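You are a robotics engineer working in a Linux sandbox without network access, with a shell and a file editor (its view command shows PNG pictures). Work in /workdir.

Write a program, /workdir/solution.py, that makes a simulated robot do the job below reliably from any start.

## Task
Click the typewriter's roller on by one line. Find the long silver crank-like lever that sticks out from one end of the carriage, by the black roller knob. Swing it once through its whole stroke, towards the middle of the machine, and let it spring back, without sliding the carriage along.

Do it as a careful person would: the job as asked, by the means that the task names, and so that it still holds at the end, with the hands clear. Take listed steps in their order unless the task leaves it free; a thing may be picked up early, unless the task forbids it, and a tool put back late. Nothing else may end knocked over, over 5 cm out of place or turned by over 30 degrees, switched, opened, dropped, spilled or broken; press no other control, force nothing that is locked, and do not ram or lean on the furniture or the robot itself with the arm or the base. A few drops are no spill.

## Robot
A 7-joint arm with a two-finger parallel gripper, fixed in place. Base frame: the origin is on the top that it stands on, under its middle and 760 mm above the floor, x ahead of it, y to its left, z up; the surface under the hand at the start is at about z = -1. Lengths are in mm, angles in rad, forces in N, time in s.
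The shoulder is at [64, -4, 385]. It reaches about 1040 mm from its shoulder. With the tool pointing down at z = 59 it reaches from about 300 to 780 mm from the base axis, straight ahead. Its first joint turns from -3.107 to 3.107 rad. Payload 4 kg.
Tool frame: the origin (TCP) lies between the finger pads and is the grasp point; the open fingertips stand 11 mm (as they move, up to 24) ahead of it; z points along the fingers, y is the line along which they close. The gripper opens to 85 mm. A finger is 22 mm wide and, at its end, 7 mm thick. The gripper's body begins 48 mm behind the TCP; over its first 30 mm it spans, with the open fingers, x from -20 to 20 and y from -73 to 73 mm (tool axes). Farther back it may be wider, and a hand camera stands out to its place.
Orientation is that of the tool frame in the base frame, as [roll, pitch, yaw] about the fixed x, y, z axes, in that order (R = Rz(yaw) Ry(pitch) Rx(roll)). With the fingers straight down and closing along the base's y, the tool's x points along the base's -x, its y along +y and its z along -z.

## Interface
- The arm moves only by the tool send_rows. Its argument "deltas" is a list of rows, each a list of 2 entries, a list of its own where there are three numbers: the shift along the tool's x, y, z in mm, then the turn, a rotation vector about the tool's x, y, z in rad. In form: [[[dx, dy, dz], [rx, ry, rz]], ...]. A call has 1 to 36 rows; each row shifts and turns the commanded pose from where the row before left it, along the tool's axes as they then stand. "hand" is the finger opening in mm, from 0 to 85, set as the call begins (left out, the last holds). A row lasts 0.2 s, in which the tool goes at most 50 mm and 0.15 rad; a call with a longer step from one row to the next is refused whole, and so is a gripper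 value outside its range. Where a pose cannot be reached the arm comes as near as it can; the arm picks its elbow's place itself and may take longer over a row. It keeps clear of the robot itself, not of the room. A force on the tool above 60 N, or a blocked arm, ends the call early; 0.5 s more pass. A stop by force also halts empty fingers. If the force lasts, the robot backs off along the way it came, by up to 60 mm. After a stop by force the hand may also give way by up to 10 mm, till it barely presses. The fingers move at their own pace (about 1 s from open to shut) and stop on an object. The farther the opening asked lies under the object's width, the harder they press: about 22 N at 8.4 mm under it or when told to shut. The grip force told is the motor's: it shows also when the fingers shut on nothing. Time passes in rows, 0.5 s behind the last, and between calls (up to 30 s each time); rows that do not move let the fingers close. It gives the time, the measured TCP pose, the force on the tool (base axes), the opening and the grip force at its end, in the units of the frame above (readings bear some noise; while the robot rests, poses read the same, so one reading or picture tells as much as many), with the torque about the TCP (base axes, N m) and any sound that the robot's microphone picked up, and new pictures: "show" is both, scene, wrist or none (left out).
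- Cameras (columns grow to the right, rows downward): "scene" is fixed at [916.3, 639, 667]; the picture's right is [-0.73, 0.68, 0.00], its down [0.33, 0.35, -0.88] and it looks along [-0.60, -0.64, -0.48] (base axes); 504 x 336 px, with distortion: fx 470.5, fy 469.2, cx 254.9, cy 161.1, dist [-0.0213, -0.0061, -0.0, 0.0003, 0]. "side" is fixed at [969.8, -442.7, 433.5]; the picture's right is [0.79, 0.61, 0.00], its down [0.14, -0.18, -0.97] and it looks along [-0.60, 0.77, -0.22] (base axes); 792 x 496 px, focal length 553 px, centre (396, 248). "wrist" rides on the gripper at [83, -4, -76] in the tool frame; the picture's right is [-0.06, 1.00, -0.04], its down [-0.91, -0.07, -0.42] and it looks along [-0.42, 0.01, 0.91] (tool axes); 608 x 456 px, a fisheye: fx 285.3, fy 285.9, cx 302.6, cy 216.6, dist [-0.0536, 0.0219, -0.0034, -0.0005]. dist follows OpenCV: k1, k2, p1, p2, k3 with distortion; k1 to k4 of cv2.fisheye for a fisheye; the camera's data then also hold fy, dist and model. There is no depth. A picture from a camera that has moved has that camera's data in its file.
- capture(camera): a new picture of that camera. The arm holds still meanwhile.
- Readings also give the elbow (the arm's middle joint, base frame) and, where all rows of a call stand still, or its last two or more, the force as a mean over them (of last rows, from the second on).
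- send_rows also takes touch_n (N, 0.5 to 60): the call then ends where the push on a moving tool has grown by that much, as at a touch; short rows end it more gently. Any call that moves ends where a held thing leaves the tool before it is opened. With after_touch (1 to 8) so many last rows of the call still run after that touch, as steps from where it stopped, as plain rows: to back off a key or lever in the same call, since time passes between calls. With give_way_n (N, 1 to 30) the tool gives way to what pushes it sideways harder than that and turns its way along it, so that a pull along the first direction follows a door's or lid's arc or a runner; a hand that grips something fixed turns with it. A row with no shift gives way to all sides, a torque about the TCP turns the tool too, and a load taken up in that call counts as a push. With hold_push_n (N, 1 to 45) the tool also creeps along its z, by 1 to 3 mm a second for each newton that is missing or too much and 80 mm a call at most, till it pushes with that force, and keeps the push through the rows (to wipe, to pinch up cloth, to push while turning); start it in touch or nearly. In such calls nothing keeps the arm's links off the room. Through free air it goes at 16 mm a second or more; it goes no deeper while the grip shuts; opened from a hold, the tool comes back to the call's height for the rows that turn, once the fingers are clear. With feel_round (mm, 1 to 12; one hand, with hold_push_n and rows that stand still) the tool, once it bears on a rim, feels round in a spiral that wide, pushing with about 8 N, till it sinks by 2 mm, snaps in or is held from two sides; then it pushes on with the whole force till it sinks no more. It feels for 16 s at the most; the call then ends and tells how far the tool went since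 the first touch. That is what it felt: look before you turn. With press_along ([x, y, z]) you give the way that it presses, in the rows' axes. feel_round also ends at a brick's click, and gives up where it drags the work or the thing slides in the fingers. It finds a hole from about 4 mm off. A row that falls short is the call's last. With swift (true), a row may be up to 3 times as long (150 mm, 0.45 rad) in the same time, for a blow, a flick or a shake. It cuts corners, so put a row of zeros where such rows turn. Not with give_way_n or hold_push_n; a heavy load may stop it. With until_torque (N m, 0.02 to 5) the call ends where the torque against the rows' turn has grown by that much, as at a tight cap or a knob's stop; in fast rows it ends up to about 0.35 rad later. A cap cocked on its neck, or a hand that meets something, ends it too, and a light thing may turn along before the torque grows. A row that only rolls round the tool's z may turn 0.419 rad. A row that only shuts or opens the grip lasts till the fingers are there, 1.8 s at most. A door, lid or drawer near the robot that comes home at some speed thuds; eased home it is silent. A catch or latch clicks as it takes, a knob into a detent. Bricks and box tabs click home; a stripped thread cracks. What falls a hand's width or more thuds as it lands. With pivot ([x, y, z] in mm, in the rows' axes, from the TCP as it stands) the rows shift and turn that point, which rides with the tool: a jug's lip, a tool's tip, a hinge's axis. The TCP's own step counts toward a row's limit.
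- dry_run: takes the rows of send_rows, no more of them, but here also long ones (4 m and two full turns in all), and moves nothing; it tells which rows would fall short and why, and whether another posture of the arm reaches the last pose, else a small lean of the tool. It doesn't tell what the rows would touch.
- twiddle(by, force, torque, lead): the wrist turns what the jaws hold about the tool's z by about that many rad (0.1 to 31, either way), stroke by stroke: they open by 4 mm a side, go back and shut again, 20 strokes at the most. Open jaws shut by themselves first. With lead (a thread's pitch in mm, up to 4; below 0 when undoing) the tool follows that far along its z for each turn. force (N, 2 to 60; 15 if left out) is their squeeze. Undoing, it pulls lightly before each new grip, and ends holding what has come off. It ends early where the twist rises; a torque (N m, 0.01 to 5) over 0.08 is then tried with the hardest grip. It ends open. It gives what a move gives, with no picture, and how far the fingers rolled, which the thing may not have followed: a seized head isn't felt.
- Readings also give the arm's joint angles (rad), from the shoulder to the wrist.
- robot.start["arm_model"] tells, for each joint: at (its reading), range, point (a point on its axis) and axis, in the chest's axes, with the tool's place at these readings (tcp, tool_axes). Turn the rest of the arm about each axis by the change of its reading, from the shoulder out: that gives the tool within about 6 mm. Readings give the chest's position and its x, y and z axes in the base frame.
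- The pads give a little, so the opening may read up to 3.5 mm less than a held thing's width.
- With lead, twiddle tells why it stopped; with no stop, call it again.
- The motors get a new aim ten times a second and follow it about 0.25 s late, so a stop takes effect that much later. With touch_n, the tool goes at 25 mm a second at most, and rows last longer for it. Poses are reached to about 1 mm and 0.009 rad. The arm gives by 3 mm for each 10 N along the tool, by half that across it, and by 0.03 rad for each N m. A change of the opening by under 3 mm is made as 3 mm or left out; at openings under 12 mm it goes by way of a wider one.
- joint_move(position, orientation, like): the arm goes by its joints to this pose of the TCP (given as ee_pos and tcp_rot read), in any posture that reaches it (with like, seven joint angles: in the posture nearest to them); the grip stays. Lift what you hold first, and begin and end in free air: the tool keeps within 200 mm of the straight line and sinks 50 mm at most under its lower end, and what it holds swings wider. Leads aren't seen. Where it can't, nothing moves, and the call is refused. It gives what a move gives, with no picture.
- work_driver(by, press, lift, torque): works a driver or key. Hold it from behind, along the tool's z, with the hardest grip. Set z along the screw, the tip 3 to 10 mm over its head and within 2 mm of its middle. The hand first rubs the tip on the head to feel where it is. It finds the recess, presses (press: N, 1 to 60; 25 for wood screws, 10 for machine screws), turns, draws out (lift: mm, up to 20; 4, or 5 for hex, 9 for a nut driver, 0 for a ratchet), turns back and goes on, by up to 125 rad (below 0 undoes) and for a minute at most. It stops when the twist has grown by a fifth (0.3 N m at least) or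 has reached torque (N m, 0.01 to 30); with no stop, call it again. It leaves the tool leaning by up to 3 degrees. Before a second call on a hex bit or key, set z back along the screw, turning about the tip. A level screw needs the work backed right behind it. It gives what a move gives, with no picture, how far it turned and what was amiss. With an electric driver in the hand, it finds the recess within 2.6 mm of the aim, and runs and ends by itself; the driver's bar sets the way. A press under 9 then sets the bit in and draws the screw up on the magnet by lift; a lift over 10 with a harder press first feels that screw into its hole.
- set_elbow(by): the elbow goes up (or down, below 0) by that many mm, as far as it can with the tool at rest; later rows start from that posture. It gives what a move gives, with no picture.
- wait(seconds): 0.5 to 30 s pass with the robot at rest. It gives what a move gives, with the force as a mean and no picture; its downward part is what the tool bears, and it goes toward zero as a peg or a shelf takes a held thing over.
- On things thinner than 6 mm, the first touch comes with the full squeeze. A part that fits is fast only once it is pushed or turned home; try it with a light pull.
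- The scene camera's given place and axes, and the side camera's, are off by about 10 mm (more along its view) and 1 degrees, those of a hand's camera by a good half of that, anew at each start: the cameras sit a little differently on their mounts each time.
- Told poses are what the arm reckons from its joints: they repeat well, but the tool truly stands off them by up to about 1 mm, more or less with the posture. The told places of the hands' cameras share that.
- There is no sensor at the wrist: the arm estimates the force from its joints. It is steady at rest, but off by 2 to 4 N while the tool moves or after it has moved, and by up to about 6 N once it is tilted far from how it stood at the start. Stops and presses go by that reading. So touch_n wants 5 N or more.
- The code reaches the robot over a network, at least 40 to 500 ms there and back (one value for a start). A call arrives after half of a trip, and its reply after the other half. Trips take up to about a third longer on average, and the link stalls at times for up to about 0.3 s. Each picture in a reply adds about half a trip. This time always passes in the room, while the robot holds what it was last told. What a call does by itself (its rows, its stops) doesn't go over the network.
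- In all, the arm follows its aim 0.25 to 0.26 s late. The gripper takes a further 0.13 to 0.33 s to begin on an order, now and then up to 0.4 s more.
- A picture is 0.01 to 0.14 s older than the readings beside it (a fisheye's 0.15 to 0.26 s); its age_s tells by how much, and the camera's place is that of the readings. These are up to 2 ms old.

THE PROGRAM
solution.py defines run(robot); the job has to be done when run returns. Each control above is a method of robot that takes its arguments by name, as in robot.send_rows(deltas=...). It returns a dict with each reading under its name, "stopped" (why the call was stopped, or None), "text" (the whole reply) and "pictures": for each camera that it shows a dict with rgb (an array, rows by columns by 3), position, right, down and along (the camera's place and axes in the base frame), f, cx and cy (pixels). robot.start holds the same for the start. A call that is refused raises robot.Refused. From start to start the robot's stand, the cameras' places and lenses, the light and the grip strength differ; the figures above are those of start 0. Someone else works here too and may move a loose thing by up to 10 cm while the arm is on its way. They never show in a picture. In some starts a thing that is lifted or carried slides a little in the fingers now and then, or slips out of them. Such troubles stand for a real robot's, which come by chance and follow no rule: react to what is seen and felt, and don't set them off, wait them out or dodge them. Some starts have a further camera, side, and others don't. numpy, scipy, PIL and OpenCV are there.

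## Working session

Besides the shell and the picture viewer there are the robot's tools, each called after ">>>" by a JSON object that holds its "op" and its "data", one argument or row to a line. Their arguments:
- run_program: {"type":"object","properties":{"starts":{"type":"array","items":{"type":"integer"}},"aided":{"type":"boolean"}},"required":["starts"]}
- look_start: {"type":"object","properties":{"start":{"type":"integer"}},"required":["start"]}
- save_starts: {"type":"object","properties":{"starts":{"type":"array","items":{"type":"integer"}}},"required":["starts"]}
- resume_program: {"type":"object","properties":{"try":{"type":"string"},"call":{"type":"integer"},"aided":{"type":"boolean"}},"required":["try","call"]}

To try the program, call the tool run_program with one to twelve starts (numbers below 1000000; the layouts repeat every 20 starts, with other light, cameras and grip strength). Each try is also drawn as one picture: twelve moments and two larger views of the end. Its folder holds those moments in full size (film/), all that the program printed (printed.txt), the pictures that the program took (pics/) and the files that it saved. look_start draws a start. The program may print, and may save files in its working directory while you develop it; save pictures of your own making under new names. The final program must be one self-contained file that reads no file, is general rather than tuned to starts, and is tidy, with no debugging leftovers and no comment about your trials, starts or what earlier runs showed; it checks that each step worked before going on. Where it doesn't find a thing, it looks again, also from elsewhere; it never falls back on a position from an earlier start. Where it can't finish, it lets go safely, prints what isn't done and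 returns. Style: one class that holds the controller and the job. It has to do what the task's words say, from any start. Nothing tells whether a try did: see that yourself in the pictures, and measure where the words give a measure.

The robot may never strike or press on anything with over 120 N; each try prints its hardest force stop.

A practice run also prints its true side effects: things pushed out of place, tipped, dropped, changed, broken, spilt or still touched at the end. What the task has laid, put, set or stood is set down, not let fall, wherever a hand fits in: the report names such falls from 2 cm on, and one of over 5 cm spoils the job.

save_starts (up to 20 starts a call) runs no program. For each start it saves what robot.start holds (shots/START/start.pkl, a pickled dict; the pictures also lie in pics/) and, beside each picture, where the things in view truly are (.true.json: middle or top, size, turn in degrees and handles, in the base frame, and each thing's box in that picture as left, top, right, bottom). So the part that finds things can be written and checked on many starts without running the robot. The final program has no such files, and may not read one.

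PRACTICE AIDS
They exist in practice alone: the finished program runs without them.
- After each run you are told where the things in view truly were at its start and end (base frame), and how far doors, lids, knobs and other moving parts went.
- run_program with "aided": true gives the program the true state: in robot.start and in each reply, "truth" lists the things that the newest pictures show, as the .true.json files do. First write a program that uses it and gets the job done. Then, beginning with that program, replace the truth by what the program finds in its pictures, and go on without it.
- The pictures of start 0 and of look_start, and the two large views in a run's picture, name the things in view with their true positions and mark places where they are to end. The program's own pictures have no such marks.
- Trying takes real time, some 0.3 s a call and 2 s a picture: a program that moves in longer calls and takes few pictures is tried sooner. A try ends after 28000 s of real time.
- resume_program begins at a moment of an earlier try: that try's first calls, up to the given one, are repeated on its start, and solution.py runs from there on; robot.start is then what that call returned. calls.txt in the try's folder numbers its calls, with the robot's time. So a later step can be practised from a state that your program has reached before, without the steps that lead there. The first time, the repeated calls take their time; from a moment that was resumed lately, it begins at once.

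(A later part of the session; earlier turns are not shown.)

```bash
cd /workdir && cat w/main.py && cat w/devwrap.py
```

```text
"""Advance a typewriter's roller by one line with its carriage return lever.

The lever's spring is stronger than what holds the carriage, so a plain push would slide the
carriage.  The half-open jaws are therefore used like a spanner: one finger outside the lever's
tab, one inside its arm.  Turning the hand about the lever's pivot swings the lever without
pushing the carriage, and turning it back lets the spring bring the lever home.

Machine frame (mm): origin at the lever's pivot, x along the carriage to the typist's right,
y away from the typist, z up.  A "frame" is that origin in the base frame and its yaw.
"""
from itertools import combinations, permutations, product

import cv2
import numpy as np
from scipy.optimize import least_squares
from scipy.spatial.transform import Rotation

# The typewriter's shape, in the machine frame.
PIVOT_HEIGHT = 135.0
PATCHES = [  # look, (x from, x to, y from, y to), z, weight
    ("dark", (25, 265, -32, 0), -20, 1.5),       # roller
    ("dark", (90, 310, -220, -150), -80, 1.0),   # keys
    ("green", (90, 310, -220, -150), -80, 1.0),
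    ("dark", (85, 315, -125, -55), -40, 0.7),    # spools and type bars
    ("red", (0, 28, 12, 40), 7, 0.5),            # caps of the margin stops
    ("red", (259, 287, 12, 40), 7, 0.5),
    ("light", (-50, 25, -240, -90), -135, 0.7),  # the desk around it
    ("light", (60, 340, -320, -265), -135, 0.5),
    ("light", (370, 430, -240, 0), -135, 0.4),
    ("light", (0, 340, 90, 150), -135, 0.4),
]
CAPS = np.array([[14.0, 22.0, 10.7], [271.8, 23.8, 10.7]])
ARM = np.array([  # the middle line of the lever's flat arm: x, y, z, half width
    [-15.7, -17.0, 4.0, 3.8], [-20.6, -31.2, 6.6, 3.6], [-27.2, -50.1, 6.8, 3.4],
    [-32.4, -64.2, 5.4, 3.1], [-36.0, -73.5, 3.9, 2.9]])
STROKE = 30.0  # degrees

# The spanner hold.
OPENING = 48.0
HOLD = np.array([-33.0, -58.6, 16.0])  # the TCP, with the lever at rest
HOLD_YAW = 32.6    # degrees from the machine's y to the tool's x when both fingers bear
SLACK = 15.0       # degrees by which the hand is turned back to pass over the lever freely
HOVER = 85.0       # height above the hold from which the hand goes down
BACK_PULL = 1.7    # the hand aims this far outward, which keeps the carriage on its ratchet
BEARING = 0.4      # N m from which the fingers count as bearing on the lever
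MAX_TWIST = 3.5    # N m

# Hand poses for looking: TCP, then yaw, lean and roll in degrees.
HIGH_VIEWS = [((160, -120, 280), 0, 10, 0), ((40, -120, 280), 0, 10, 0)]
CALIBRATION_VIEWS = [((10, -70, 220), 55, 10, -15), ((130, -100, 210), -25, -8, -5),
                     ((90, -100, 190), 0, 35, 5)]
CLOSE_VIEWS = [((150, -100, 180), 0, 10, -12), ((55, -80, 150), 10, 12, 3),
               ((-35, -70, 150), 15, 8, 15)]
STILL = [[0, 0, 0], [0, 0, 0]]


def about_z(degrees):
    return Rotation.from_euler("z", degrees, degrees=True).as_matrix()


def to_base(frame, points):
    return frame[0] + np.asarray(points, float) @ about_z(frame[1]).T


def to_machine(frame, points):
    return (np.asarray(points, float) - frame[0]) @ about_z(frame[1])


def hand_pose(frame, point, yaw, lean=0.0, roll=0.0):
    """A pose with the fingers down; at yaw 0 the hand camera is on the side away from the typist."""
    tilt = Rotation.from_euler("xy", [roll, lean], degrees=True).as_matrix()
    return to_base(frame, point), about_z(frame[1] + 90 + yaw) @ np.diag([1.0, -1, -1]) @ tilt


def camera_pose(picture):
    """The camera's place and axes, corrected by the picture's mount error if it has one."""
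    axes = np.column_stack([picture["right"], picture["down"], picture["along"]])
    error = picture.get("mount", np.zeros(6))
    return picture["position"] + axes @ error[:3], axes @ Rotation.from_rotvec(error[3:]).as_matrix()


def lens(picture):
    matrix = np.array([[picture["f"], 0, picture["cx"]],
                       [0, picture.get("fy", picture["f"]), picture["cy"]], [0, 0, 1.0]])
    return matrix, np.asarray(picture.get("dist", np.zeros(4)), float), picture.get("model") == "fisheye"


def project(picture, points):
    """Pixels of points in the base frame; far outside the picture for those out of view."""
    place, axes = camera_pose(picture)
    matrix, dist, fisheye = lens(picture)
    local = (points - place) @ axes
    radius = np.hypot(local[..., 0], local[..., 1]) + 1e-9
    angle = np.arctan2(radius, local[..., 2])
    ideal = angle if fisheye else np.tan(angle)
    bent = ideal * np.polyval([*dist[:4 if fisheye else 2][::-1], 1], ideal ** 2)
    pixels = local[..., :2] * (bent / radius)[..., None] * np.diag(matrix)[:2] + matrix[:2, 2]
    return np.where(angle[..., None] < 1.1, pixels, -1000.0)


def camera_rays(picture, pixels):
    """Unit rays through pixels, in the camera's own axes."""
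    if not len(pixels):
        return np.zeros((0, 3))
    matrix, dist, fisheye = lens(picture)
    undistort = cv2.fisheye.undistortPoints if fisheye else cv2.undistortPoints
    flat = undistort(np.array(pixels, float).reshape(-1, 1, 2), matrix, dist).reshape(-1, 2)
    rays = np.column_stack([flat, np.ones(len(flat))])
    return rays / np.linalg.norm(rays, axis=1, keepdims=True)


def sample(picture, image, points):
    """An image's values at a two-dimensional array of points; 0 where they are out of view."""
    return cv2.remap(image, project(picture, points).astype(np.float32), None, cv2.INTER_LINEAR)


def triangulate(pictures, pixels):
    """The point that is nearest to the rays through one pixel of each picture."""
    matrix, vector = 1e-9 * np.eye(3), np.zeros(3)
    for picture, pixel in zip(pictures, pixels):
        place, axes = camera_pose(picture)
        ray = axes @ camera_rays(picture, [pixel])[0]
        across = np.eye(3) - np.outer(ray, ray)
        matrix, vector = matrix + across, vector + across @ place
    return np.linalg.solve(matrix, vector)


def balanced(picture):
    """The picture's colours, scaled so that its bright parts are white at 1."""
    rgb = cv2.GaussianBlur(picture["rgb"].astype(np.float32), (0, 0), 0.7)
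    grey = rgb.min(axis=2)
    low, high = np.percentile(grey, [80, 95])
    return rgb / np.maximum(rgb[(grey >= low) & (grey <= high)].mean(axis=0), 1)


def redness(rgb):
    """How much a colour is a pure red, as against brown or orange."""
    red, green, blue = cv2.split(rgb)
    return red - np.maximum(green, blue) - 0.5 * np.abs(green - blue)


def looks(picture):
    """Images that tell how well each pixel fits each of the looks named in PATCHES."""
    rgb = balanced(picture)
    red, green, blue = cv2.split(cv2.GaussianBlur(rgb, (0, 0), 2))
    pure_red = np.clip(5 * redness(rgb) / (rgb[..., 0] + 0.15) - 1.2, 0, 1)
    return {"dark": np.clip((0.4 - rgb.max(axis=2)) / 0.2, -1, 1),
            "light": np.clip((rgb.min(axis=2) - 0.4) / 0.2, -1, 1),
            "green": np.clip(20 * (green - np.maximum(red, 0.9 * blue)) / (green + 0.15), -1, 1),
            "red": cv2.dilate(pure_red, np.ones((7, 7), np.uint8))}


def rough_frames(pictures, count=3):
    """The likeliest places of the typewriter, by laying its patches over the whole desk."""
    cell = 8.0
    x, y = np.meshgrid(*[np.arange(-1100, 1101, cell)] * 2)
    all_looks = [looks(picture) for picture in pictures]
    layers = [sum(sample(picture, seen[look], np.dstack([x, y, np.full_like(x, PIVOT_HEIGHT + z)]))
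                  for picture, seen in zip(pictures, all_looks)) for look, _, z, _ in PATCHES]
    offsets = np.dstack(np.meshgrid(*[np.arange(-62, 63) * cell] * 2))
    best, best_yaw = np.full(x.shape, -np.inf), np.zeros(x.shape)
    for yaw in range(0, 360, 6):
        u, v = np.moveaxis(offsets @ about_z(yaw)[:2, :2], 2, 0)
        score = 0
        for layer, (_, (x0, x1, y0, y1), _, weight) in zip(layers, PATCHES):
            patch = ((u >= x0) & (u <= x1) & (v >= y0) & (v <= y1)).astype(np.float32)
            score = score + cv2.filter2D(layer, -1, weight * patch / patch.sum())
        best_yaw[score > best] = yaw
        best = np.maximum(best, score)
    best[(np.hypot(x, y) < 300) | (np.hypot(x, y) > 900)] = -np.inf
    frames = []
    for _ in range(count):
        at = np.unravel_index(np.argmax(best), best.shape)
        frames.append((np.array([x[at], y[at], PIVOT_HEIGHT]), best_yaw[at]))
        best[np.hypot(x - x[at], y - y[at]) < 120] = -np.inf
    return frames


def red_spots(picture):
    """The middles of the small red spots in a picture."""
    rgb = balanced(picture)
    red = redness(rgb)
    count, labels, stats, _ = cv2.connectedComponentsWithStats(
        (red > 0.25 * (rgb[..., 0] + 0.15)).astype(np.uint8))
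    spots = []
    for label in range(1, count):
        if 6 <= stats[label, cv2.CC_STAT_AREA] <= 2500:
            rows, columns = np.nonzero(labels == label)
            strength = red[rows, columns]
            if strength.max() > 0.15:
                weights = np.clip(strength / strength.max() - 0.25, 0, 0.3)
                spots.append(np.average([columns, rows], axis=1, weights=weights))
    return np.reshape(spots, (-1, 2))


def red_points(pictures, tolerance):
    """Points at about the caps' height on which red spots of two or more pictures agree."""
    spots = [red_spots(picture) for picture in pictures]
    tracks = set()
    for i, j in combinations(range(len(pictures)), 2):
        for pair in product(spots[i], spots[j]):
            point = triangulate([pictures[i], pictures[j]], pair)
            track = frozenset((k, tuple(spot)) for k, picture in enumerate(pictures) for spot in spots[k]
                              if np.linalg.norm(spot - project(picture, point)) < tolerance)
            if len(track) >= 2 and abs(point[2] - PIVOT_HEIGHT - CAPS[0, 2]) < 60:
                tracks.add(track)
    return [triangulate(*zip(*[(pictures[k], spot) for k, spot in track]))
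            for track in tracks if not any(track < other for other in tracks)]


def likeness(pictures, frame):
    """How well the pictures fit a typewriter in this frame, from -1 to 1."""
    total = 0.0
    for picture in pictures:
        seen = looks(picture)
        for look, (x0, x1, y0, y1), z, weight in PATCHES:
            x, y = np.meshgrid(np.linspace(x0, x1, 15), np.linspace(y0, y1, 15))
            points = to_base(frame, np.dstack([x, y, np.full_like(x, z)]))
            total += weight * sample(picture, seen[look], points).mean()
    return total / len(pictures) / sum(patch[3] for patch in PATCHES)


def frame_from_caps(pictures, tolerance):
    """The machine's frame from the red caps at both ends of its carriage, or None."""
    frames = []
    for left, right in permutations(red_points(pictures, tolerance), 2):
        span = right - left
        if 0.7 < np.linalg.norm(span) / (CAPS[1, 0] - CAPS[0, 0]) < 1.15 and abs(span[2]) < 25:
            yaw = np.degrees(np.arctan2(span[1], span[0]))
            frames.append((left - about_z(yaw) @ CAPS[0], yaw))
    scores = [likeness(pictures, frame) for frame in frames]
    return frames[int(np.argmax(scores))] if frames and max(scores) > 0.4 else None


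def arm_contrast(pictures, frame, shifts):
    """How clearly both edges of the resting lever's arm show, for each shift along the carriage."""
    line = np.vstack([np.linspace(a, b, 10, endpoint=False) for a, b in zip(ARM, ARM[1:])])
    middle = line[:, None, :3] + np.outer(shifts, [1, 0, 0])
    contrast = np.zeros(len(shifts))
    for picture in pictures:
        grey = np.log(balanced(picture).mean(axis=2) + 0.15)
        edges = []
        for side in (-1, 1):
            inside, outside = (
                sample(picture, grey, to_base(frame, middle + (line[:, None, 3:] + gap) * [side, 0, 0]))
                for gap in (-1.2, 1.2))
            edges.append(np.abs(cv2.blur(outside - inside, (1, 5))))
        contrast += np.sqrt(np.minimum(*edges)).mean(axis=0)
    return contrast / len(pictures)


def frame_from_lever(pictures, frame):
    """The frame moved along the carriage onto the lever itself; None if no resting lever shows."""
    shifts = np.arange(-60, 10, 0.25)
    contrast = arm_contrast(pictures, frame, shifts)
    if contrast.max() < 1.6 * np.median(contrast):
        return None
    return to_base(frame, [shifts[contrast.argmax()], 0, 0]), frame[1]


def mount_error(pictures):
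    """The hand camera's shift and turn on its bracket that make matching rays meet, or None."""
    finder, matcher = cv2.SIFT_create(900, contrastThreshold=0.02), cv2.BFMatcher()
    features = []
    for picture in pictures:
        points, codes = finder.detectAndCompute(cv2.cvtColor(picture["rgb"], cv2.COLOR_RGB2GRAY), None)
        pixels = np.array([point.pt for point in points]) - 0.25  # SIFT's upscaling offset
        features.append((pixels, camera_rays(picture, pixels), codes))
    matches = []
    for i, j in combinations(range(len(pictures)), 2):
        (pixels_i, rays_i, codes_i), (pixels_j, rays_j, codes_j) = features[i], features[j]
        baseline = np.linalg.norm(pictures[i]["position"] - pictures[j]["position"])
        if baseline < 25 or min(len(pixels_i), len(pixels_j)) < 2:
            continue
        for best, second in matcher.knnMatch(codes_i, codes_j, k=2):
            on_the_hand = np.linalg.norm(pixels_i[best.queryIdx] - pixels_j[best.trainIdx]) < 3
            if best.distance < 0.7 * second.distance and not on_the_hand:
                matches.append((i, j, rays_i[best.queryIdx], rays_j[best.trainIdx]))
    if len(matches) < 100:
        return None
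    firsts, seconds, first_rays, second_rays = map(np.array, zip(*matches))
    usual = np.array([7, 7, 7, 0.01, 0.01, 0.01])

    def misses(error):
        places, axes = map(np.array, zip(*[camera_pose({**p, "mount": error}) for p in pictures]))
        a = np.einsum("nij,nj->ni", axes[firsts], first_rays)
        b = np.einsum("nij,nj->ni", axes[seconds], second_rays)
        normals = np.cross(places[firsts] - places[seconds], [a, b])
        return pictures[0]["f"] * (normals[0] * b).sum(axis=1) / np.sqrt((normals ** 2).sum(axis=(0, 2)))

    error = np.zeros(6)
    for outlier_pixels in (3.0, 0.3):
        error = least_squares(lambda e: np.r_[misses(e), 0.2 * e / usual], error, x_scale=usual,
                              loss="cauchy", f_scale=outlier_pixels).x
    fits = np.mean(np.abs(misses(error)) < 0.6) > 0.3 and np.all(np.abs(error) < 6 * usual)
    return error if fits else None


def carriage_slide(before, after):
    """How far the carriage went against the keyboard between two (picture, frame) sightings."""
    x, y = np.meshgrid(np.arange(30.0, 350), np.arange(-250.0, -130))
    keyboard = np.dstack([x, y, -65 + 0.5 * (y + 154)])
    images = [sample(picture, balanced(picture).mean(axis=2), to_base(frame, keyboard))
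              for picture, frame in (before, after)]
    window = cv2.createHanningWindow(x.shape[::-1], cv2.CV_32F)
    return -cv2.phaseCorrelate(*images, window)[0][0]


class LineAdvance:
    """Drives the arm through the job; a step that fails raises RuntimeError."""

    def __init__(self, robot):
        self.robot = robot
        self.reading = robot.start
        self.aim = self.pose()
        self.mount = np.zeros(6)
        self.frame = None
        self.survey = []
        self.cap = None
        self.sighting = None
        self.at_lever = False

    # Motion

    def pose(self):
        axes = Rotation.from_euler("xyz", self.reading["tcp_rot"]).as_matrix()
        return np.array(self.reading["ee_pos"], float), axes

    def follow(self, poses, speed=40.0, turn=0.12, rest=0, **options):
        """Go through the poses in straight lines; True unless the arm was stopped or fell short."""
        rows = []
        place, axes = self.aim
        for goal, goal_axes in poses:
            twist = Rotation.from_matrix(axes.T @ goal_axes).as_rotvec()
            count = int(np.ceil(max(np.linalg.norm(goal - place) / speed, np.linalg.norm(twist) / turn, 1)))
            for _ in range(count):
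                rows.append([(axes.T @ (goal - place) / count).tolist(), (twist / count).tolist()])
                axes = axes @ Rotation.from_rotvec(twist / count).as_matrix()
            place = goal
        rows += [STILL] * rest
        for first in range(0, len(rows), 36):
            self.reading = self.robot.send_rows(deltas=rows[first:first + 36], **options)
            if self.reading["stopped"] or "short by" in self.reading["text"]:
                self.aim = self.pose()
                return False
        self.aim = poses[-1]
        return True

    def travel(self, pose):
        """Go to a high pose with the elbow up and the wrist unwound."""
        place, axes = pose
        if self.aim[0][2] < place[2] - 30:
            self.follow([(np.r_[self.aim[0][:2], place[2]], self.aim[1])])
        heading = np.arctan2(place[1], place[0])
        wrist = (np.arctan2(axes[1, 0], axes[0, 0]) - heading + np.pi) % (2 * np.pi) - np.pi
        try:
            self.reading = self.robot.joint_move(
                position=place.tolist(), orientation=Rotation.from_matrix(axes).as_euler("xyz").tolist(),
                like=[float(heading), 0.4, 0.0, 1.3, 0.0, 1.4, float(wrist)])
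            self.aim = pose if np.linalg.norm(self.pose()[0] - place) < 2 else self.pose()
        except self.robot.Refused:
            self.follow([pose])

    def hold_pose(self, swing, turn, pull=0.0, lift=0.0):
        """The hand at `swing` degrees along the lever's arc, itself turned by `turn` degrees."""
        return hand_pose(self.frame, about_z(swing) @ HOLD + [-pull, 0, lift], HOLD_YAW + turn)

    def hand_angles(self):
        """The measured counterparts of hold_pose's swing and turn."""
        place, axes = self.pose()
        x, y, _ = to_machine(self.frame, place)
        swing = np.angle(complex(x, y) / complex(*HOLD[:2]), deg=True)
        turn = Rotation.from_matrix(axes @ self.hold_pose(0, 0)[1].T).as_rotvec(degrees=True)[2]
        return swing, turn

    # Looking

    def look_from(self, pose, **options):
        self.follow([pose], rest=2, show="wrist", **options)
        if self.reading["stopped"]:
            raise RuntimeError(f"the arm was stopped while looking: {self.reading['stopped']}")
        return {**self.reading["pictures"]["wrist"], "mount": self.mount}

    def look_round(self, frame, views):
        return [self.look_from(hand_pose(frame, *view), hand=OPENING) for view in views]

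    def room_pictures(self):
        return [self.robot.capture(camera=name)["pictures"][name] for name in self.robot.start["pictures"]]

    def find_machine(self, room):
        """Find the typewriter in the room's pictures and confirm it from high above."""
        for guess in rough_frames(room):
            self.travel(hand_pose(guess, *HIGH_VIEWS[0]))
            pictures = self.look_round(guess, HIGH_VIEWS)
            self.frame = frame_from_caps(pictures, tolerance=6)
            if self.frame is not None:
                self.survey = pictures + self.look_round(self.frame, CALIBRATION_VIEWS)
                return True
        return False

    def find_lever(self, calibrate):
        """Measure the resting lever's place from close by, trying other viewpoints if need be."""
        for aside in ((0, 0, 0), (-25, -25, 10), (25, -10, 40)):
            pictures = self.look_round((to_base(self.frame, aside), self.frame[1]), CLOSE_VIEWS)
            mount = mount_error(self.survey + pictures) if calibrate else self.mount
            if mount is None:
                continue
            self.mount = mount
            pictures = [{**picture, "mount": mount} for picture in pictures]
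            carriage = frame_from_caps(pictures, tolerance=2.5)
            if carriage is None:
                continue
            lever = frame_from_lever(pictures, carriage)
            self.frame = lever or carriage
            if lever is not None:
                self.cap, self.sighting = to_base(carriage, CAPS[0]), (pictures[0], carriage)
                return True
        return False

    def unmoved(self, picture):
        """Whether the near cap is still where it was measured."""
        misses = np.linalg.norm(red_spots(picture) - project(picture, self.cap), axis=1)
        distance = np.linalg.norm(self.cap - picture["position"])
        return bool(np.any(misses * distance / picture["f"] < 2.5))

    # The job

    def straddle(self):
        """Lower the jaws loosely round the lever; if that fails, the hand is above it again."""
        if not self.unmoved(self.look_from(self.hold_pose(0, -SLACK, lift=HOVER))):
            return False
        self.at_lever = True
        self.follow([self.hold_pose(0, -SLACK, lift=40)], speed=15)
        if self.follow([self.hold_pose(0, -SLACK)], speed=5, touch_n=7):
            if self.unmoved(self.look_from(self.aim)):
                return True
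        self.withdraw()
        return False

    def swing(self):
        """Turn the hand step by step until the lever is felt to meet its stop.

        The hand's turn drives the lever.  Its place only follows the arc from where it is
        measured to be, so no push along the carriage can build up.
        """
        free_force, free_twist = np.array(self.reading["wrist_force"]), self.reading["moment"][2]
        turn, seat, windups = -7.0, None, []
        self.follow([self.hold_pose(0, turn)], turn=0.06)
        swing = 0.0
        while turn < STROKE + 15:
            bearing, near_stop = seat is not None, swing > STROKE - 6
            step = 1.0 if near_stop else 3.0 if bearing else 2.0
            turn += step
            moved = self.follow([self.hold_pose(swing + step * bearing, turn, BACK_PULL)],
                                turn=0.006 if near_stop else 0.03)
            swing, hand_turn = self.hand_angles()
            twist = free_twist - self.reading["moment"][2]
            windups.append(turn - hand_turn)
            if not moved or np.linalg.norm(self.reading["wrist_force"] - free_force) > 20:
                raise RuntimeError(f"the hand was obstructed {swing:.0f} degrees into the stroke")
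            if bearing and abs(hand_turn - swing - seat) > 7:
                raise RuntimeError("the lever slipped from the fingers")
            if swing > STROKE - 4 and windups[-1] - windups[-3] > 0.8:
                return
            if twist > MAX_TWIST:
                raise RuntimeError(f"the lever jammed {swing:.0f} degrees into its stroke")
            if not bearing and (twist > BEARING or swing > 4):
                seat = hand_turn - swing
            if seat is None and turn > 10:
                raise RuntimeError("the fingers got no hold on the lever")
        raise RuntimeError("the lever's stop was not felt")

    def let_back(self, swing):
        """Give way to the lever's spring from `swing` degrees until the fingers are free of it."""
        drift = self.pose()[0] - self.hold_pose(swing, 0)[0]  # the machine creeps under the load
        self.frame = (self.frame[0] + drift * [1, 1, 0], self.frame[1])
        turn = self.hand_angles()[1]
        wound = Rotation.from_matrix(self.aim[1] @ self.pose()[1].T).as_rotvec(degrees=True)[2]
        arc = [self.hold_pose(swing * (1 - part), turn + wound - part * (swing + wound / 2), BACK_PULL)
               for part in np.linspace(0.1, 1, 10)]
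        return self.follow(arc + [self.hold_pose(0, -6, BACK_PULL), self.hold_pose(0, -SLACK)], turn=0.07)

    def withdraw(self):
        """Lift the hand straight up, clear of the machine."""
        place, axes = self.aim
        self.follow([(np.r_[place[:2], self.frame[0][2] + HOLD[2] + HOVER + 40], axes)], speed=15)
        self.at_lever = False

    def reach_lever(self):
        for attempt in range(4):
            room = self.room_pictures() if attempt else list(self.robot.start["pictures"].values())
            if not self.find_machine(room):
                continue
            for _ in range(3):
                if not self.find_lever(calibrate=True):
                    break
                if self.straddle():
                    return
        raise RuntimeError("the carriage return lever was not found or could not be reached")

    def check(self):
        before = self.sighting
        if not self.find_lever(calibrate=False):
            raise RuntimeError("the lever was swung, but is not seen back at rest")
        slide = carriage_slide(before, self.sighting)
        if abs(slide) > 1.5:
            raise RuntimeError(f"the lever was swung, but the carriage slid by {slide:.1f} mm")
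        print(f"Done: the lever met its stop and is back at rest; the carriage moved {abs(slide):.1f} mm.")

    def run(self):
        try:
            self.reach_lever()
            self.swing()
            self.let_back(STROKE)
            self.withdraw()
            self.check()
        except (RuntimeError, self.robot.Refused) as trouble:
            print(f"Not done: {trouble}.")
            if self.at_lever:
                self.let_back(max(self.hand_angles()[0], 0.0))
                self.withdraw()


def run(robot):
    LineAdvance(robot).run()


# ---- development logging ----
import pickle as _pk
_run = run
class _Spy:
    def __init__(s, r): s.r = r; s.log = [dict(r.start, tag='start')]; s.start = r.start; s.Refused = r.Refused
    def __getattr__(s, n):
        def f(**k):
            import inspect
            d = getattr(s.r, n)(**k)
            s.log.append(dict(d, tag='/'.join(x.function for x in inspect.stack()[1:5] if x.function not in ('follow', 'run', 'look_from', 'look_round', '<listcomp>'))[:24], args=k, frame=s.job.frame, mount=s.job.mount))
            return d
        return f
def run(robot):
    spy = _Spy(robot); spy.job = LineAdvance(spy)
    try: spy.job.run()
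    finally: _pk.dump(spy.log, open('log.pkl', 'wb'))
```

```bash
cd /workdir && cat w/rep.py && cat w/mont.py && ls runs shots | head -100
```

```text
import sys,pickle,json,re
from main import *
def tru(s):
    t=json.load(open(f'shots/{s%20}/pics/000_scene.true.json'))['things']
    L=[x for x in t if 'return lever' in x['name']][0];C=[x for x in t if x['name']=='carriage'][0]
    return np.array(L['pivot']),np.degrees(np.arctan2(C['axis'][1],C['axis'][0]))
if __name__=='__main__':
  for r in sys.argv[1:]:
    log=pickle.load(open(r+'/log.pkl','rb'));F=tru(int(re.search(r'start(\d+)',r)[1]));print(r)
    for i,d in enumerate(log):
        if 'ee_pos' not in d: print(i,d['tag']);continue
        t={x['name']:x for x in d.get('truth',[])};L=t.get('carriage return lever');C=t.get('carriage')
        q=to_machine(F,d['ee_pos']);R=Rotation.from_euler('xyz',d['tcp_rot']).as_matrix()
        turn=Rotation.from_matrix(R@hand_pose(F,HOLD,HOLD_YAW)[1].T).as_rotvec(degrees=True)[2]
        fr=d.get('frame')
        print(i,d['tag'][:12],d['t'],q.round(1),'sw %.1f tu %.1f'%(np.angle(complex(*q[:2])/complex(*HOLD[:2]),deg=True),turn),'F',(np.array(d['wrist_force'])@about_z(F[1])).round(0),d['moment'][2],d['gripper_width'],'|',L and L['now'],L and to_machine(F,L['pivot']).round(),C and C['now'],fr and 'straddle' in d['tag'] and (to_machine(F,fr[0]).round(1),round(float(fr[1]-F[1]),1)) or '',d['stopped'] or '',[l[:80] for l in d['text'].split('\n') if 'heard' in l or 'short' in l] or '')
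import pickle,cv2,sys,numpy as np
log=pickle.load(open(sys.argv[1]+'/log.pkl','rb'))
if len(sys.argv)==2:
    for i,d in enumerate(log): print(i,d['tag'],list(d['pictures']),end='; ')
    sys.exit()
ims=[]
for i in map(int,sys.argv[2:]):
    for c,p in log[i]['pictures'].items():
        im=p['rgb'][:,:,::-1].copy()
        if im.shape[:2]!=(456,608): im=cv2.resize(im,(608,456))
        cv2.putText(im,f"{i} {log[i]['tag']}",(5,20),0,0.6,(0,255,255),2); ims.append(im)
while len(ims)%3: ims.append(ims[0]*0)
cv2.imwrite('w/a.png',np.vstack([np.hstack(ims[i:i+3]) for i in range(0,len(ims),3)]))
runs:
002_start13
003_start0
004_start0
005_start0
006_start0
009_start13
009_start3
009_start9

shots:
0
1
10
11
12
13
14
15
16
17
18
19
2
20
21
22
23
24
25
26
27
28
29
3
30
31
32
33
34
35
36
37
38
39
4
40
41
42
43
44
45
46
47
48
49
5
50
51
52
53
54
55
56
57
58
59
6
7
8
9
```

>>> {"op": "run_program", "data": {
  "starts": [3,9,0,16],
  "aided": true
}}

```text
start 3: the program ran to its end; ended at 67 s after 35 calls; force stops 0; side effects: none; picture: runs/010_start3/film.png
truly, at the start (base frame, mm): carriage return lever middle [686.0, 12.0, 136.0], turned to -0.0 degrees (shut 0.0, open 30.0); carriage middle [601.0, -147.0, 96.0], slid to -59.0 (shut -102.0, open 101.0)
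truly, at the end (base frame, mm): carriage return lever middle [687.0, 13.0, 136.0], turned to -0.0 degrees (shut 0.0, open 30.0); carriage middle [602.0, -147.0, 96.0], slid to -59.0 (shut -102.0, open 101.0); line start margin stop middle [707.0, -72.0, 137.0], slid to 0.0 (shut 0.0, open 51.0); carriage release lever middle [705.0, -58.0, 125.0], turned to -0.0 degrees (shut 0.0, open 16.0); paper guide middle [678.0, -86.0, 123.0], slid to 12.0 (shut 0.0, open 30.0); thin ribbon spool middle [576.0, -69.0, 105.0], turned to -0.0 degrees (shut 0.0, open 360.0); touch control lever middle [549.0, -30.0, 89.0], slid to 9.0 (shut 0.0, open 40.0); paper bail middle [580.0, -129.0, 125.0], turned to -0.0 degrees (shut 0.0, open 70.0); platen knob middle [585.0, -128.0, 104.0], turned to 15.0 degrees (shut 0.0, open 360.0); thin spool ribbon middle [560.0, -115.0, 100.0], turned to -0.0 degrees (shut 0.0, open 10.0); ribbon cover lid middle [517.0, -142.0, 169.0], turned to 88.4 degrees (shut 0.0, open 89.0); letter a type bar middle [549.0, -79.0, 80.0], turned to 0.2 degrees (shut 0.0, open 131.0); two type bar middle [546.0, -79.0, 78.0], turned to 0.2 degrees (shut 0.0, open 130.0); letter z type bar middle [543.0, -80.0, 76.0], turned to 0.2 degrees (shut 0.0, open 129.0); backspace key middle [527.0, 5.0, 57.0], slid to -0.0 (shut 0.0, open 13.0); letter w type bar middle [541.0, -80.0, 74.0], turned to 0.2 degrees (shut 0.0, open 129.0)
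truly, parts that move: carriage return lever turns from 0 (shut) to 30 (open) degrees: -0 at the start, -0 to 30 on the way, -0 at the end; carriage slides from -102 (shut) to 101 (open) mm: -59 at the start, -59 to -59 on the way, -59 at the end; ribbon cover lid turns from 0 (shut) to 89 (open) degrees: 88.2 at the start, 88.2 to 88.4 on the way, 88.4 at the end; paper bail turns from 0 (shut) to 70 (open) degrees: -0 at the start, -0 to -0 on the way, -0 at the end; thin ribbon spool turns from 0 (shut) to 360 (open) degrees: -0 at the start, -0 to -0 on the way, -0 at the end; thin spool ribbon turns from 0 (shut) to 10 (open) degrees: -0 at the start, -0 to -0 on the way, -0 at the end; platen knob turns from 0 (shut) to 360 (open) degrees: 0 at the start, 0 to 15 on the way, 15 at the end; paper guide slides from 0 (shut) to 30 (open) mm: 12 at the start, 12 to 12 on the way, 12 at the end
Done: the lever met its stop and is back at rest; the carriage moved 0.5 mm.

start 9: the program ran to its end; ended at 61 s after 32 calls; force stops 0; side effects: none; picture: runs/010_start9/film.png
truly, at the start (base frame, mm): carriage return lever middle [443.0, 482.0, 143.0], turned to -0.0 degrees (shut 0.0, open 30.0); carriage middle [504.0, 312.0, 103.0], slid to -59.0 (shut -102.0, open 101.0); ribbon cover lid middle [443.0, 253.0, 176.0], turned to 88.2 degrees (shut 0.0, open 89.0); thin ribbon spool middle [429.0, 345.0, 112.0], turned to -0.0 degrees (shut 0.0, open 360.0); paperback middle [246.0, 574.0, 99.0], turned 175.0 degrees; backspace key middle [342.0, 359.0, 64.0], slid to -0.0 (shut 0.0, open 13.0); two key middle [341.0, 337.0, 63.0], slid to -0.0 (shut 0.0, open 13.0); paper bail middle [476.0, 308.0, 132.0], turned to -0.0 degrees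 (shut 0.0, open 70.0); three key middle [342.0, 319.0, 63.0], slid to -0.0 (shut 0.0, open 13.0); letter q key middle [325.0, 346.0, 54.0], slid to -0.0 (shut 0.0, open 13.0); letter w key middle [325.0, 328.0, 54.0], slid to -0.0 (shut 0.0, open 13.0); shift lock key middle [312.0, 360.0, 47.0], slid to -0.0 (shut 0.0, open 13.0); four key middle [342.0, 300.0, 63.0], slid to -0.0 (shut 0.0, open 13.0); letter a key middle [310.0, 340.0, 47.0], slid to -0.0 (shut 0.0, open 13.0); letter e key middle [326.0, 309.0, 54.0], slid to -0.0 (shut 0.0, open 13.0); thin spool ribbon middle [452.0, 303.0, 107.0], turned to -0.0 degrees (shut 0.0, open 10.0)
truly, at the end (base frame, mm): carriage return lever middle [443.0, 483.0, 143.0], turned to -0.0 degrees (shut 0.0, open 30.0); carriage middle [504.0, 314.0, 103.0], slid to -59.0 (shut -102.0, open 101.0); line start margin stop middle [520.0, 442.0, 144.0], slid to 0.0 (shut 0.0, open 51.0); carriage release lever middle [507.0, 450.0, 131.0], turned to -0.0 degrees (shut 0.0, open 16.0); paper guide middle [510.0, 411.0, 129.0], slid to 12.0 (shut 0.0, open 30.0); thin ribbon spool middle [429.0, 347.0, 112.0], turned to -0.0 degrees (shut 0.0, open 360.0); touch control lever middle [382.0, 353.0, 95.0], slid to 9.0 (shut 0.0, open 40.0); paper bail middle [477.0, 309.0, 132.0], turned to -0.0 degrees (shut 0.0, open 70.0); platen knob middle [479.0, 314.0, 110.0], turned to 15.0 degrees (shut 0.0, open 360.0); thin spool ribbon middle [453.0, 304.0, 107.0], turned to -0.0 degrees (shut 0.0, open 10.0); ribbon cover lid middle [444.0, 254.0, 176.0], turned to 88.4 degrees (shut 0.0, open 89.0); backspace key middle [342.0, 360.0, 64.0], slid to -0.0 (shut 0.0, open 13.0); paperback middle [246.0, 574.0, 99.0], turned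 175.0 degrees; two key middle [342.0, 338.0, 63.0], slid to -0.0 (shut 0.0, open 13.0); reed bundle middle [686.0, 538.0, 168.0], turned -98.0 degrees; letter q key middle [325.0, 347.0, 54.0], slid to -0.0 (shut 0.0, open 13.0)
truly, parts that move: carriage return lever turns from 0 (shut) to 30 (open) degrees: -0 at the start, -0 to 30 on the way, -0 at the end; carriage slides from -102 (shut) to 101 (open) mm: -59 at the start, -59 to -59 on the way, -59 at the end; ribbon cover lid turns from 0 (shut) to 89 (open) degrees: 88.2 at the start, 88.2 to 88.4 on the way, 88.4 at the end; thin ribbon spool turns from 0 (shut) to 360 (open) degrees: -0 at the start, -0 to -0 on the way, -0 at the end; backspace key slides from 0 (shut) to 13 (open) mm: -0 at the start, -0 to -0 on the way, -0 at the end; two key slides from 0 (shut) to 13 (open) mm: -0 at the start, -0 to -0 on the way, -0 at the end; paper bail turns from 0 (shut) to 70 (open) degrees: -0 at the start, -0 to -0 on the way, -0 at the end; three key slides from 0 (shut) to 13 (open) mm: -0 at the start, -0 to -0 on the way, -0 at the end
Done: the lever met its stop and is back at rest; the carriage moved 0.4 mm.

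start 0: the program ran to its end; ended at 68 s after 35 calls; force stops 0; side effects: none; picture: runs/010_start0/film.png
truly, at the start (base frame, mm): carriage return lever middle [667.0, 69.0, 142.0], turned to -0.0 degrees (shut 0.0, open 30.0); carriage middle [592.0, -95.0, 103.0], slid to -59.0 (shut -102.0, open 101.0)
truly, at the end (base frame, mm): carriage return lever middle [668.0, 70.0, 142.0], turned to -0.0 degrees (shut 0.0, open 30.0); carriage middle [594.0, -94.0, 102.0], slid to -59.0 (shut -102.0, open 101.0); line start margin stop middle [694.0, -13.0, 144.0], slid to 0.0 (shut 0.0, open 51.0); carriage release lever middle [691.0, 1.0, 131.0], turned to -0.0 degrees (shut 0.0, open 16.0); paper guide middle [666.0, -29.0, 129.0], slid to 12.0 (shut 0.0, open 30.0); thin ribbon spool middle [563.0, -19.0, 112.0], turned to 0.0 degrees (shut 0.0, open 360.0); touch control lever middle [534.0, 18.0, 95.0], slid to 9.0 (shut 0.0, open 40.0); paper bail middle [571.0, -78.0, 131.0], turned to -0.0 degrees (shut 0.0, open 70.0); platen knob middle [576.0, -77.0, 110.0], turned to 15.0 degrees (shut 0.0, open 360.0); thin spool ribbon middle [551.0, -65.0, 106.0], turned to -0.0 degrees (shut 0.0, open 10.0); ribbon cover lid middle [510.0, -95.0, 175.0], turned to 88.4 degrees (shut 0.0, open 89.0); backspace key middle [510.0, 52.0, 63.0], slid to -0.0 (shut 0.0, open 13.0); two key middle [494.0, 36.0, 63.0], slid to -0.0 (shut 0.0, open 13.0); letter q key middle [489.0, 54.0, 54.0], slid to -0.0 (shut 0.0, open 13.0); three key middle [482.0, 23.0, 63.0], slid to -0.0 (shut 0.0, open 13.0); shift lock key middle [489.0, 73.0, 47.0], slid to -0.0 (shut 0.0, open 13.0)
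truly, parts that move: carriage return lever turns from 0 (shut) to 30 (open) degrees: -0 at the start, -0 to 30 on the way, -0 at the end; carriage slides from -102 (shut) to 101 (open) mm: -59 at the start, -59 to -59 on the way, -59 at the end; ribbon cover lid turns from 0 (shut) to 89 (open) degrees: 88.2 at the start, 88.2 to 88.4 on the way, 88.4 at the end; paper bail turns from 0 (shut) to 70 (open) degrees: -0 at the start, -0 to -0 on the way, -0 at the end; thin ribbon spool turns from 0 (shut) to 360 (open) degrees: -0 at the start, -0 to -0 on the way, 0 at the end; thin spool ribbon turns from 0 (shut) to 10 (open) degrees: -0 at the start, -0 to -0 on the way, -0 at the end; platen knob turns from 0 (shut) to 360 (open) degrees: 0 at the start, 0 to 15 on the way, 15 at the end; ribbon carrier slides from 0 (shut) to 12 (open) mm: -0 at the start, -0 to -0 on the way, -0 at the end
Done: the lever met its stop and is back at rest; the carriage moved 1.5 mm.

start 16: the program ran to its end; ended at 73 s after 34 calls; force stops 0; side effects: none; picture: runs/010_start16/film.png
truly, at the start (base frame, mm): carriage return lever middle [627.0, 27.0, 142.0], turned to -0.0 degrees (shut 0.0, open 30.0); carriage middle [544.0, -133.0, 103.0], slid to -59.0 (shut -102.0, open 101.0); ribbon cover lid middle [460.0, -129.0, 175.0], turned to 88.2 degrees (shut 0.0, open 89.0); paper bail middle [522.0, -116.0, 131.0], turned to -0.0 degrees (shut 0.0, open 70.0); thin ribbon spool middle [518.0, -55.0, 112.0], turned to -0.0 degrees (shut 0.0, open 360.0); thin spool ribbon middle [502.0, -102.0, 106.0], turned to -0.0 degrees (shut 0.0, open 10.0); platen knob middle [527.0, -114.0, 110.0], turned to 0.0 degrees (shut 0.0, open 360.0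); ribbon carrier middle [468.0, -138.0, 102.0], slid to -0.0 (shut 0.0, open 12.0); letter q type bar middle [493.0, -66.0, 88.0], turned to 0.1 degrees (shut 0.0, open 131.0); paper guide middle [620.0, -72.0, 129.0], slid to 12.0 (shut 0.0, open 30.0); letter a type bar middle [491.0, -66.0, 86.0], turned to 0.1 degrees (shut 0.0, open 131.0); line end margin stop middle [464.0, -237.0, 143.0], slid to 0.0 (shut 0.0, open 51.0); line start margin stop middle [649.0, -57.0, 144.0], slid to 0.0 (shut 0.0, open 51.0); two type bar middle [488.0, -66.0, 84.0], turned to 0.1 degrees (shut 0.0, open 130.0); full spool ribbon middle [432.0, -170.0, 106.0], turned to -0.0 degrees (shut 0.0, open 10.0); letter z type bar middle [485.0, -67.0, 82.0], turned to 0.1 degrees (shut 0.0, open 129.0)
truly, at the end (base frame, mm): carriage return lever middle [628.0, 29.0, 142.0], turned to -0.0 degrees (shut 0.0, open 30.0); carriage middle [546.0, -132.0, 103.0], slid to -59.0 (shut -102.0, open 101.0); line start margin stop middle [651.0, -56.0, 144.0], slid to 0.0 (shut 0.0, open 51.0); carriage release lever middle [648.0, -42.0, 131.0], turned to -0.0 degrees (shut 0.0, open 16.0); paper guide middle [621.0, -70.0, 129.0], slid to 12.0 (shut 0.0, open 30.0); thin ribbon spool middle [519.0, -55.0, 112.0], turned to 0.0 degrees (shut 0.0, open 360.0); touch control lever middle [492.0, -16.0, 95.0], slid to 9.0 (shut 0.0, open 40.0); paper bail middle [524.0, -115.0, 131.0], turned to -0.0 degrees (shut 0.0, open 70.0); platen knob middle [529.0, -113.0, 110.0], turned to 15.0 degrees (shut 0.0, open 360.0); letter q type bar middle [495.0, -65.0, 88.0], turned to 0.2 degrees (shut 0.0, open 131.0); thin spool ribbon middle [504.0, -101.0, 106.0], turned to -0.0 degrees (shut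 0.0, open 10.0); ribbon cover lid middle [462.0, -128.0, 176.0], turned to 88.4 degrees (shut 0.0, open 89.0); letter a type bar middle [493.0, -65.0, 86.0], turned to 0.2 degrees (shut 0.0, open 131.0); two type bar middle [490.0, -66.0, 84.0], turned to 0.2 degrees (shut 0.0, open 130.0); letter z type bar middle [487.0, -66.0, 82.0], turned to 0.2 degrees (shut 0.0, open 129.0); backspace key middle [469.0, 18.0, 63.0], slid to -0.0 (shut 0.0, open 13.0)
truly, parts that move: carriage return lever turns from 0 (shut) to 30 (open) degrees: -0 at the start, -0 to 30 on the way, -0 at the end; carriage slides from -102 (shut) to 101 (open) mm: -59 at the start, -59 to -59 on the way, -59 at the end; ribbon cover lid turns from 0 (shut) to 89 (open) degrees: 88.2 at the start, 88.2 to 88.4 on the way, 88.4 at the end; paper bail turns from 0 (shut) to 70 (open) degrees: -0 at the start, -0 to -0 on the way, -0 at the end; thin ribbon spool turns from 0 (shut) to 360 (open) degrees: -0 at the start, -0 to -0 on the way, 0 at the end; thin spool ribbon turns from 0 (shut) to 10 (open) degrees: -0 at the start, -0 to -0 on the way, -0 at the end; platen knob turns from 0 (shut) to 360 (open) degrees: 0 at the start, 0 to 15 on the way, 15 at the end; ribbon carrier slides from 0 (shut) to 12 (open) mm: -0 at the start, -0 to -0 on the way, -0 at the end
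Done: the lever met its stop and is back at rest; the carriage moved 0.1 mm.
```

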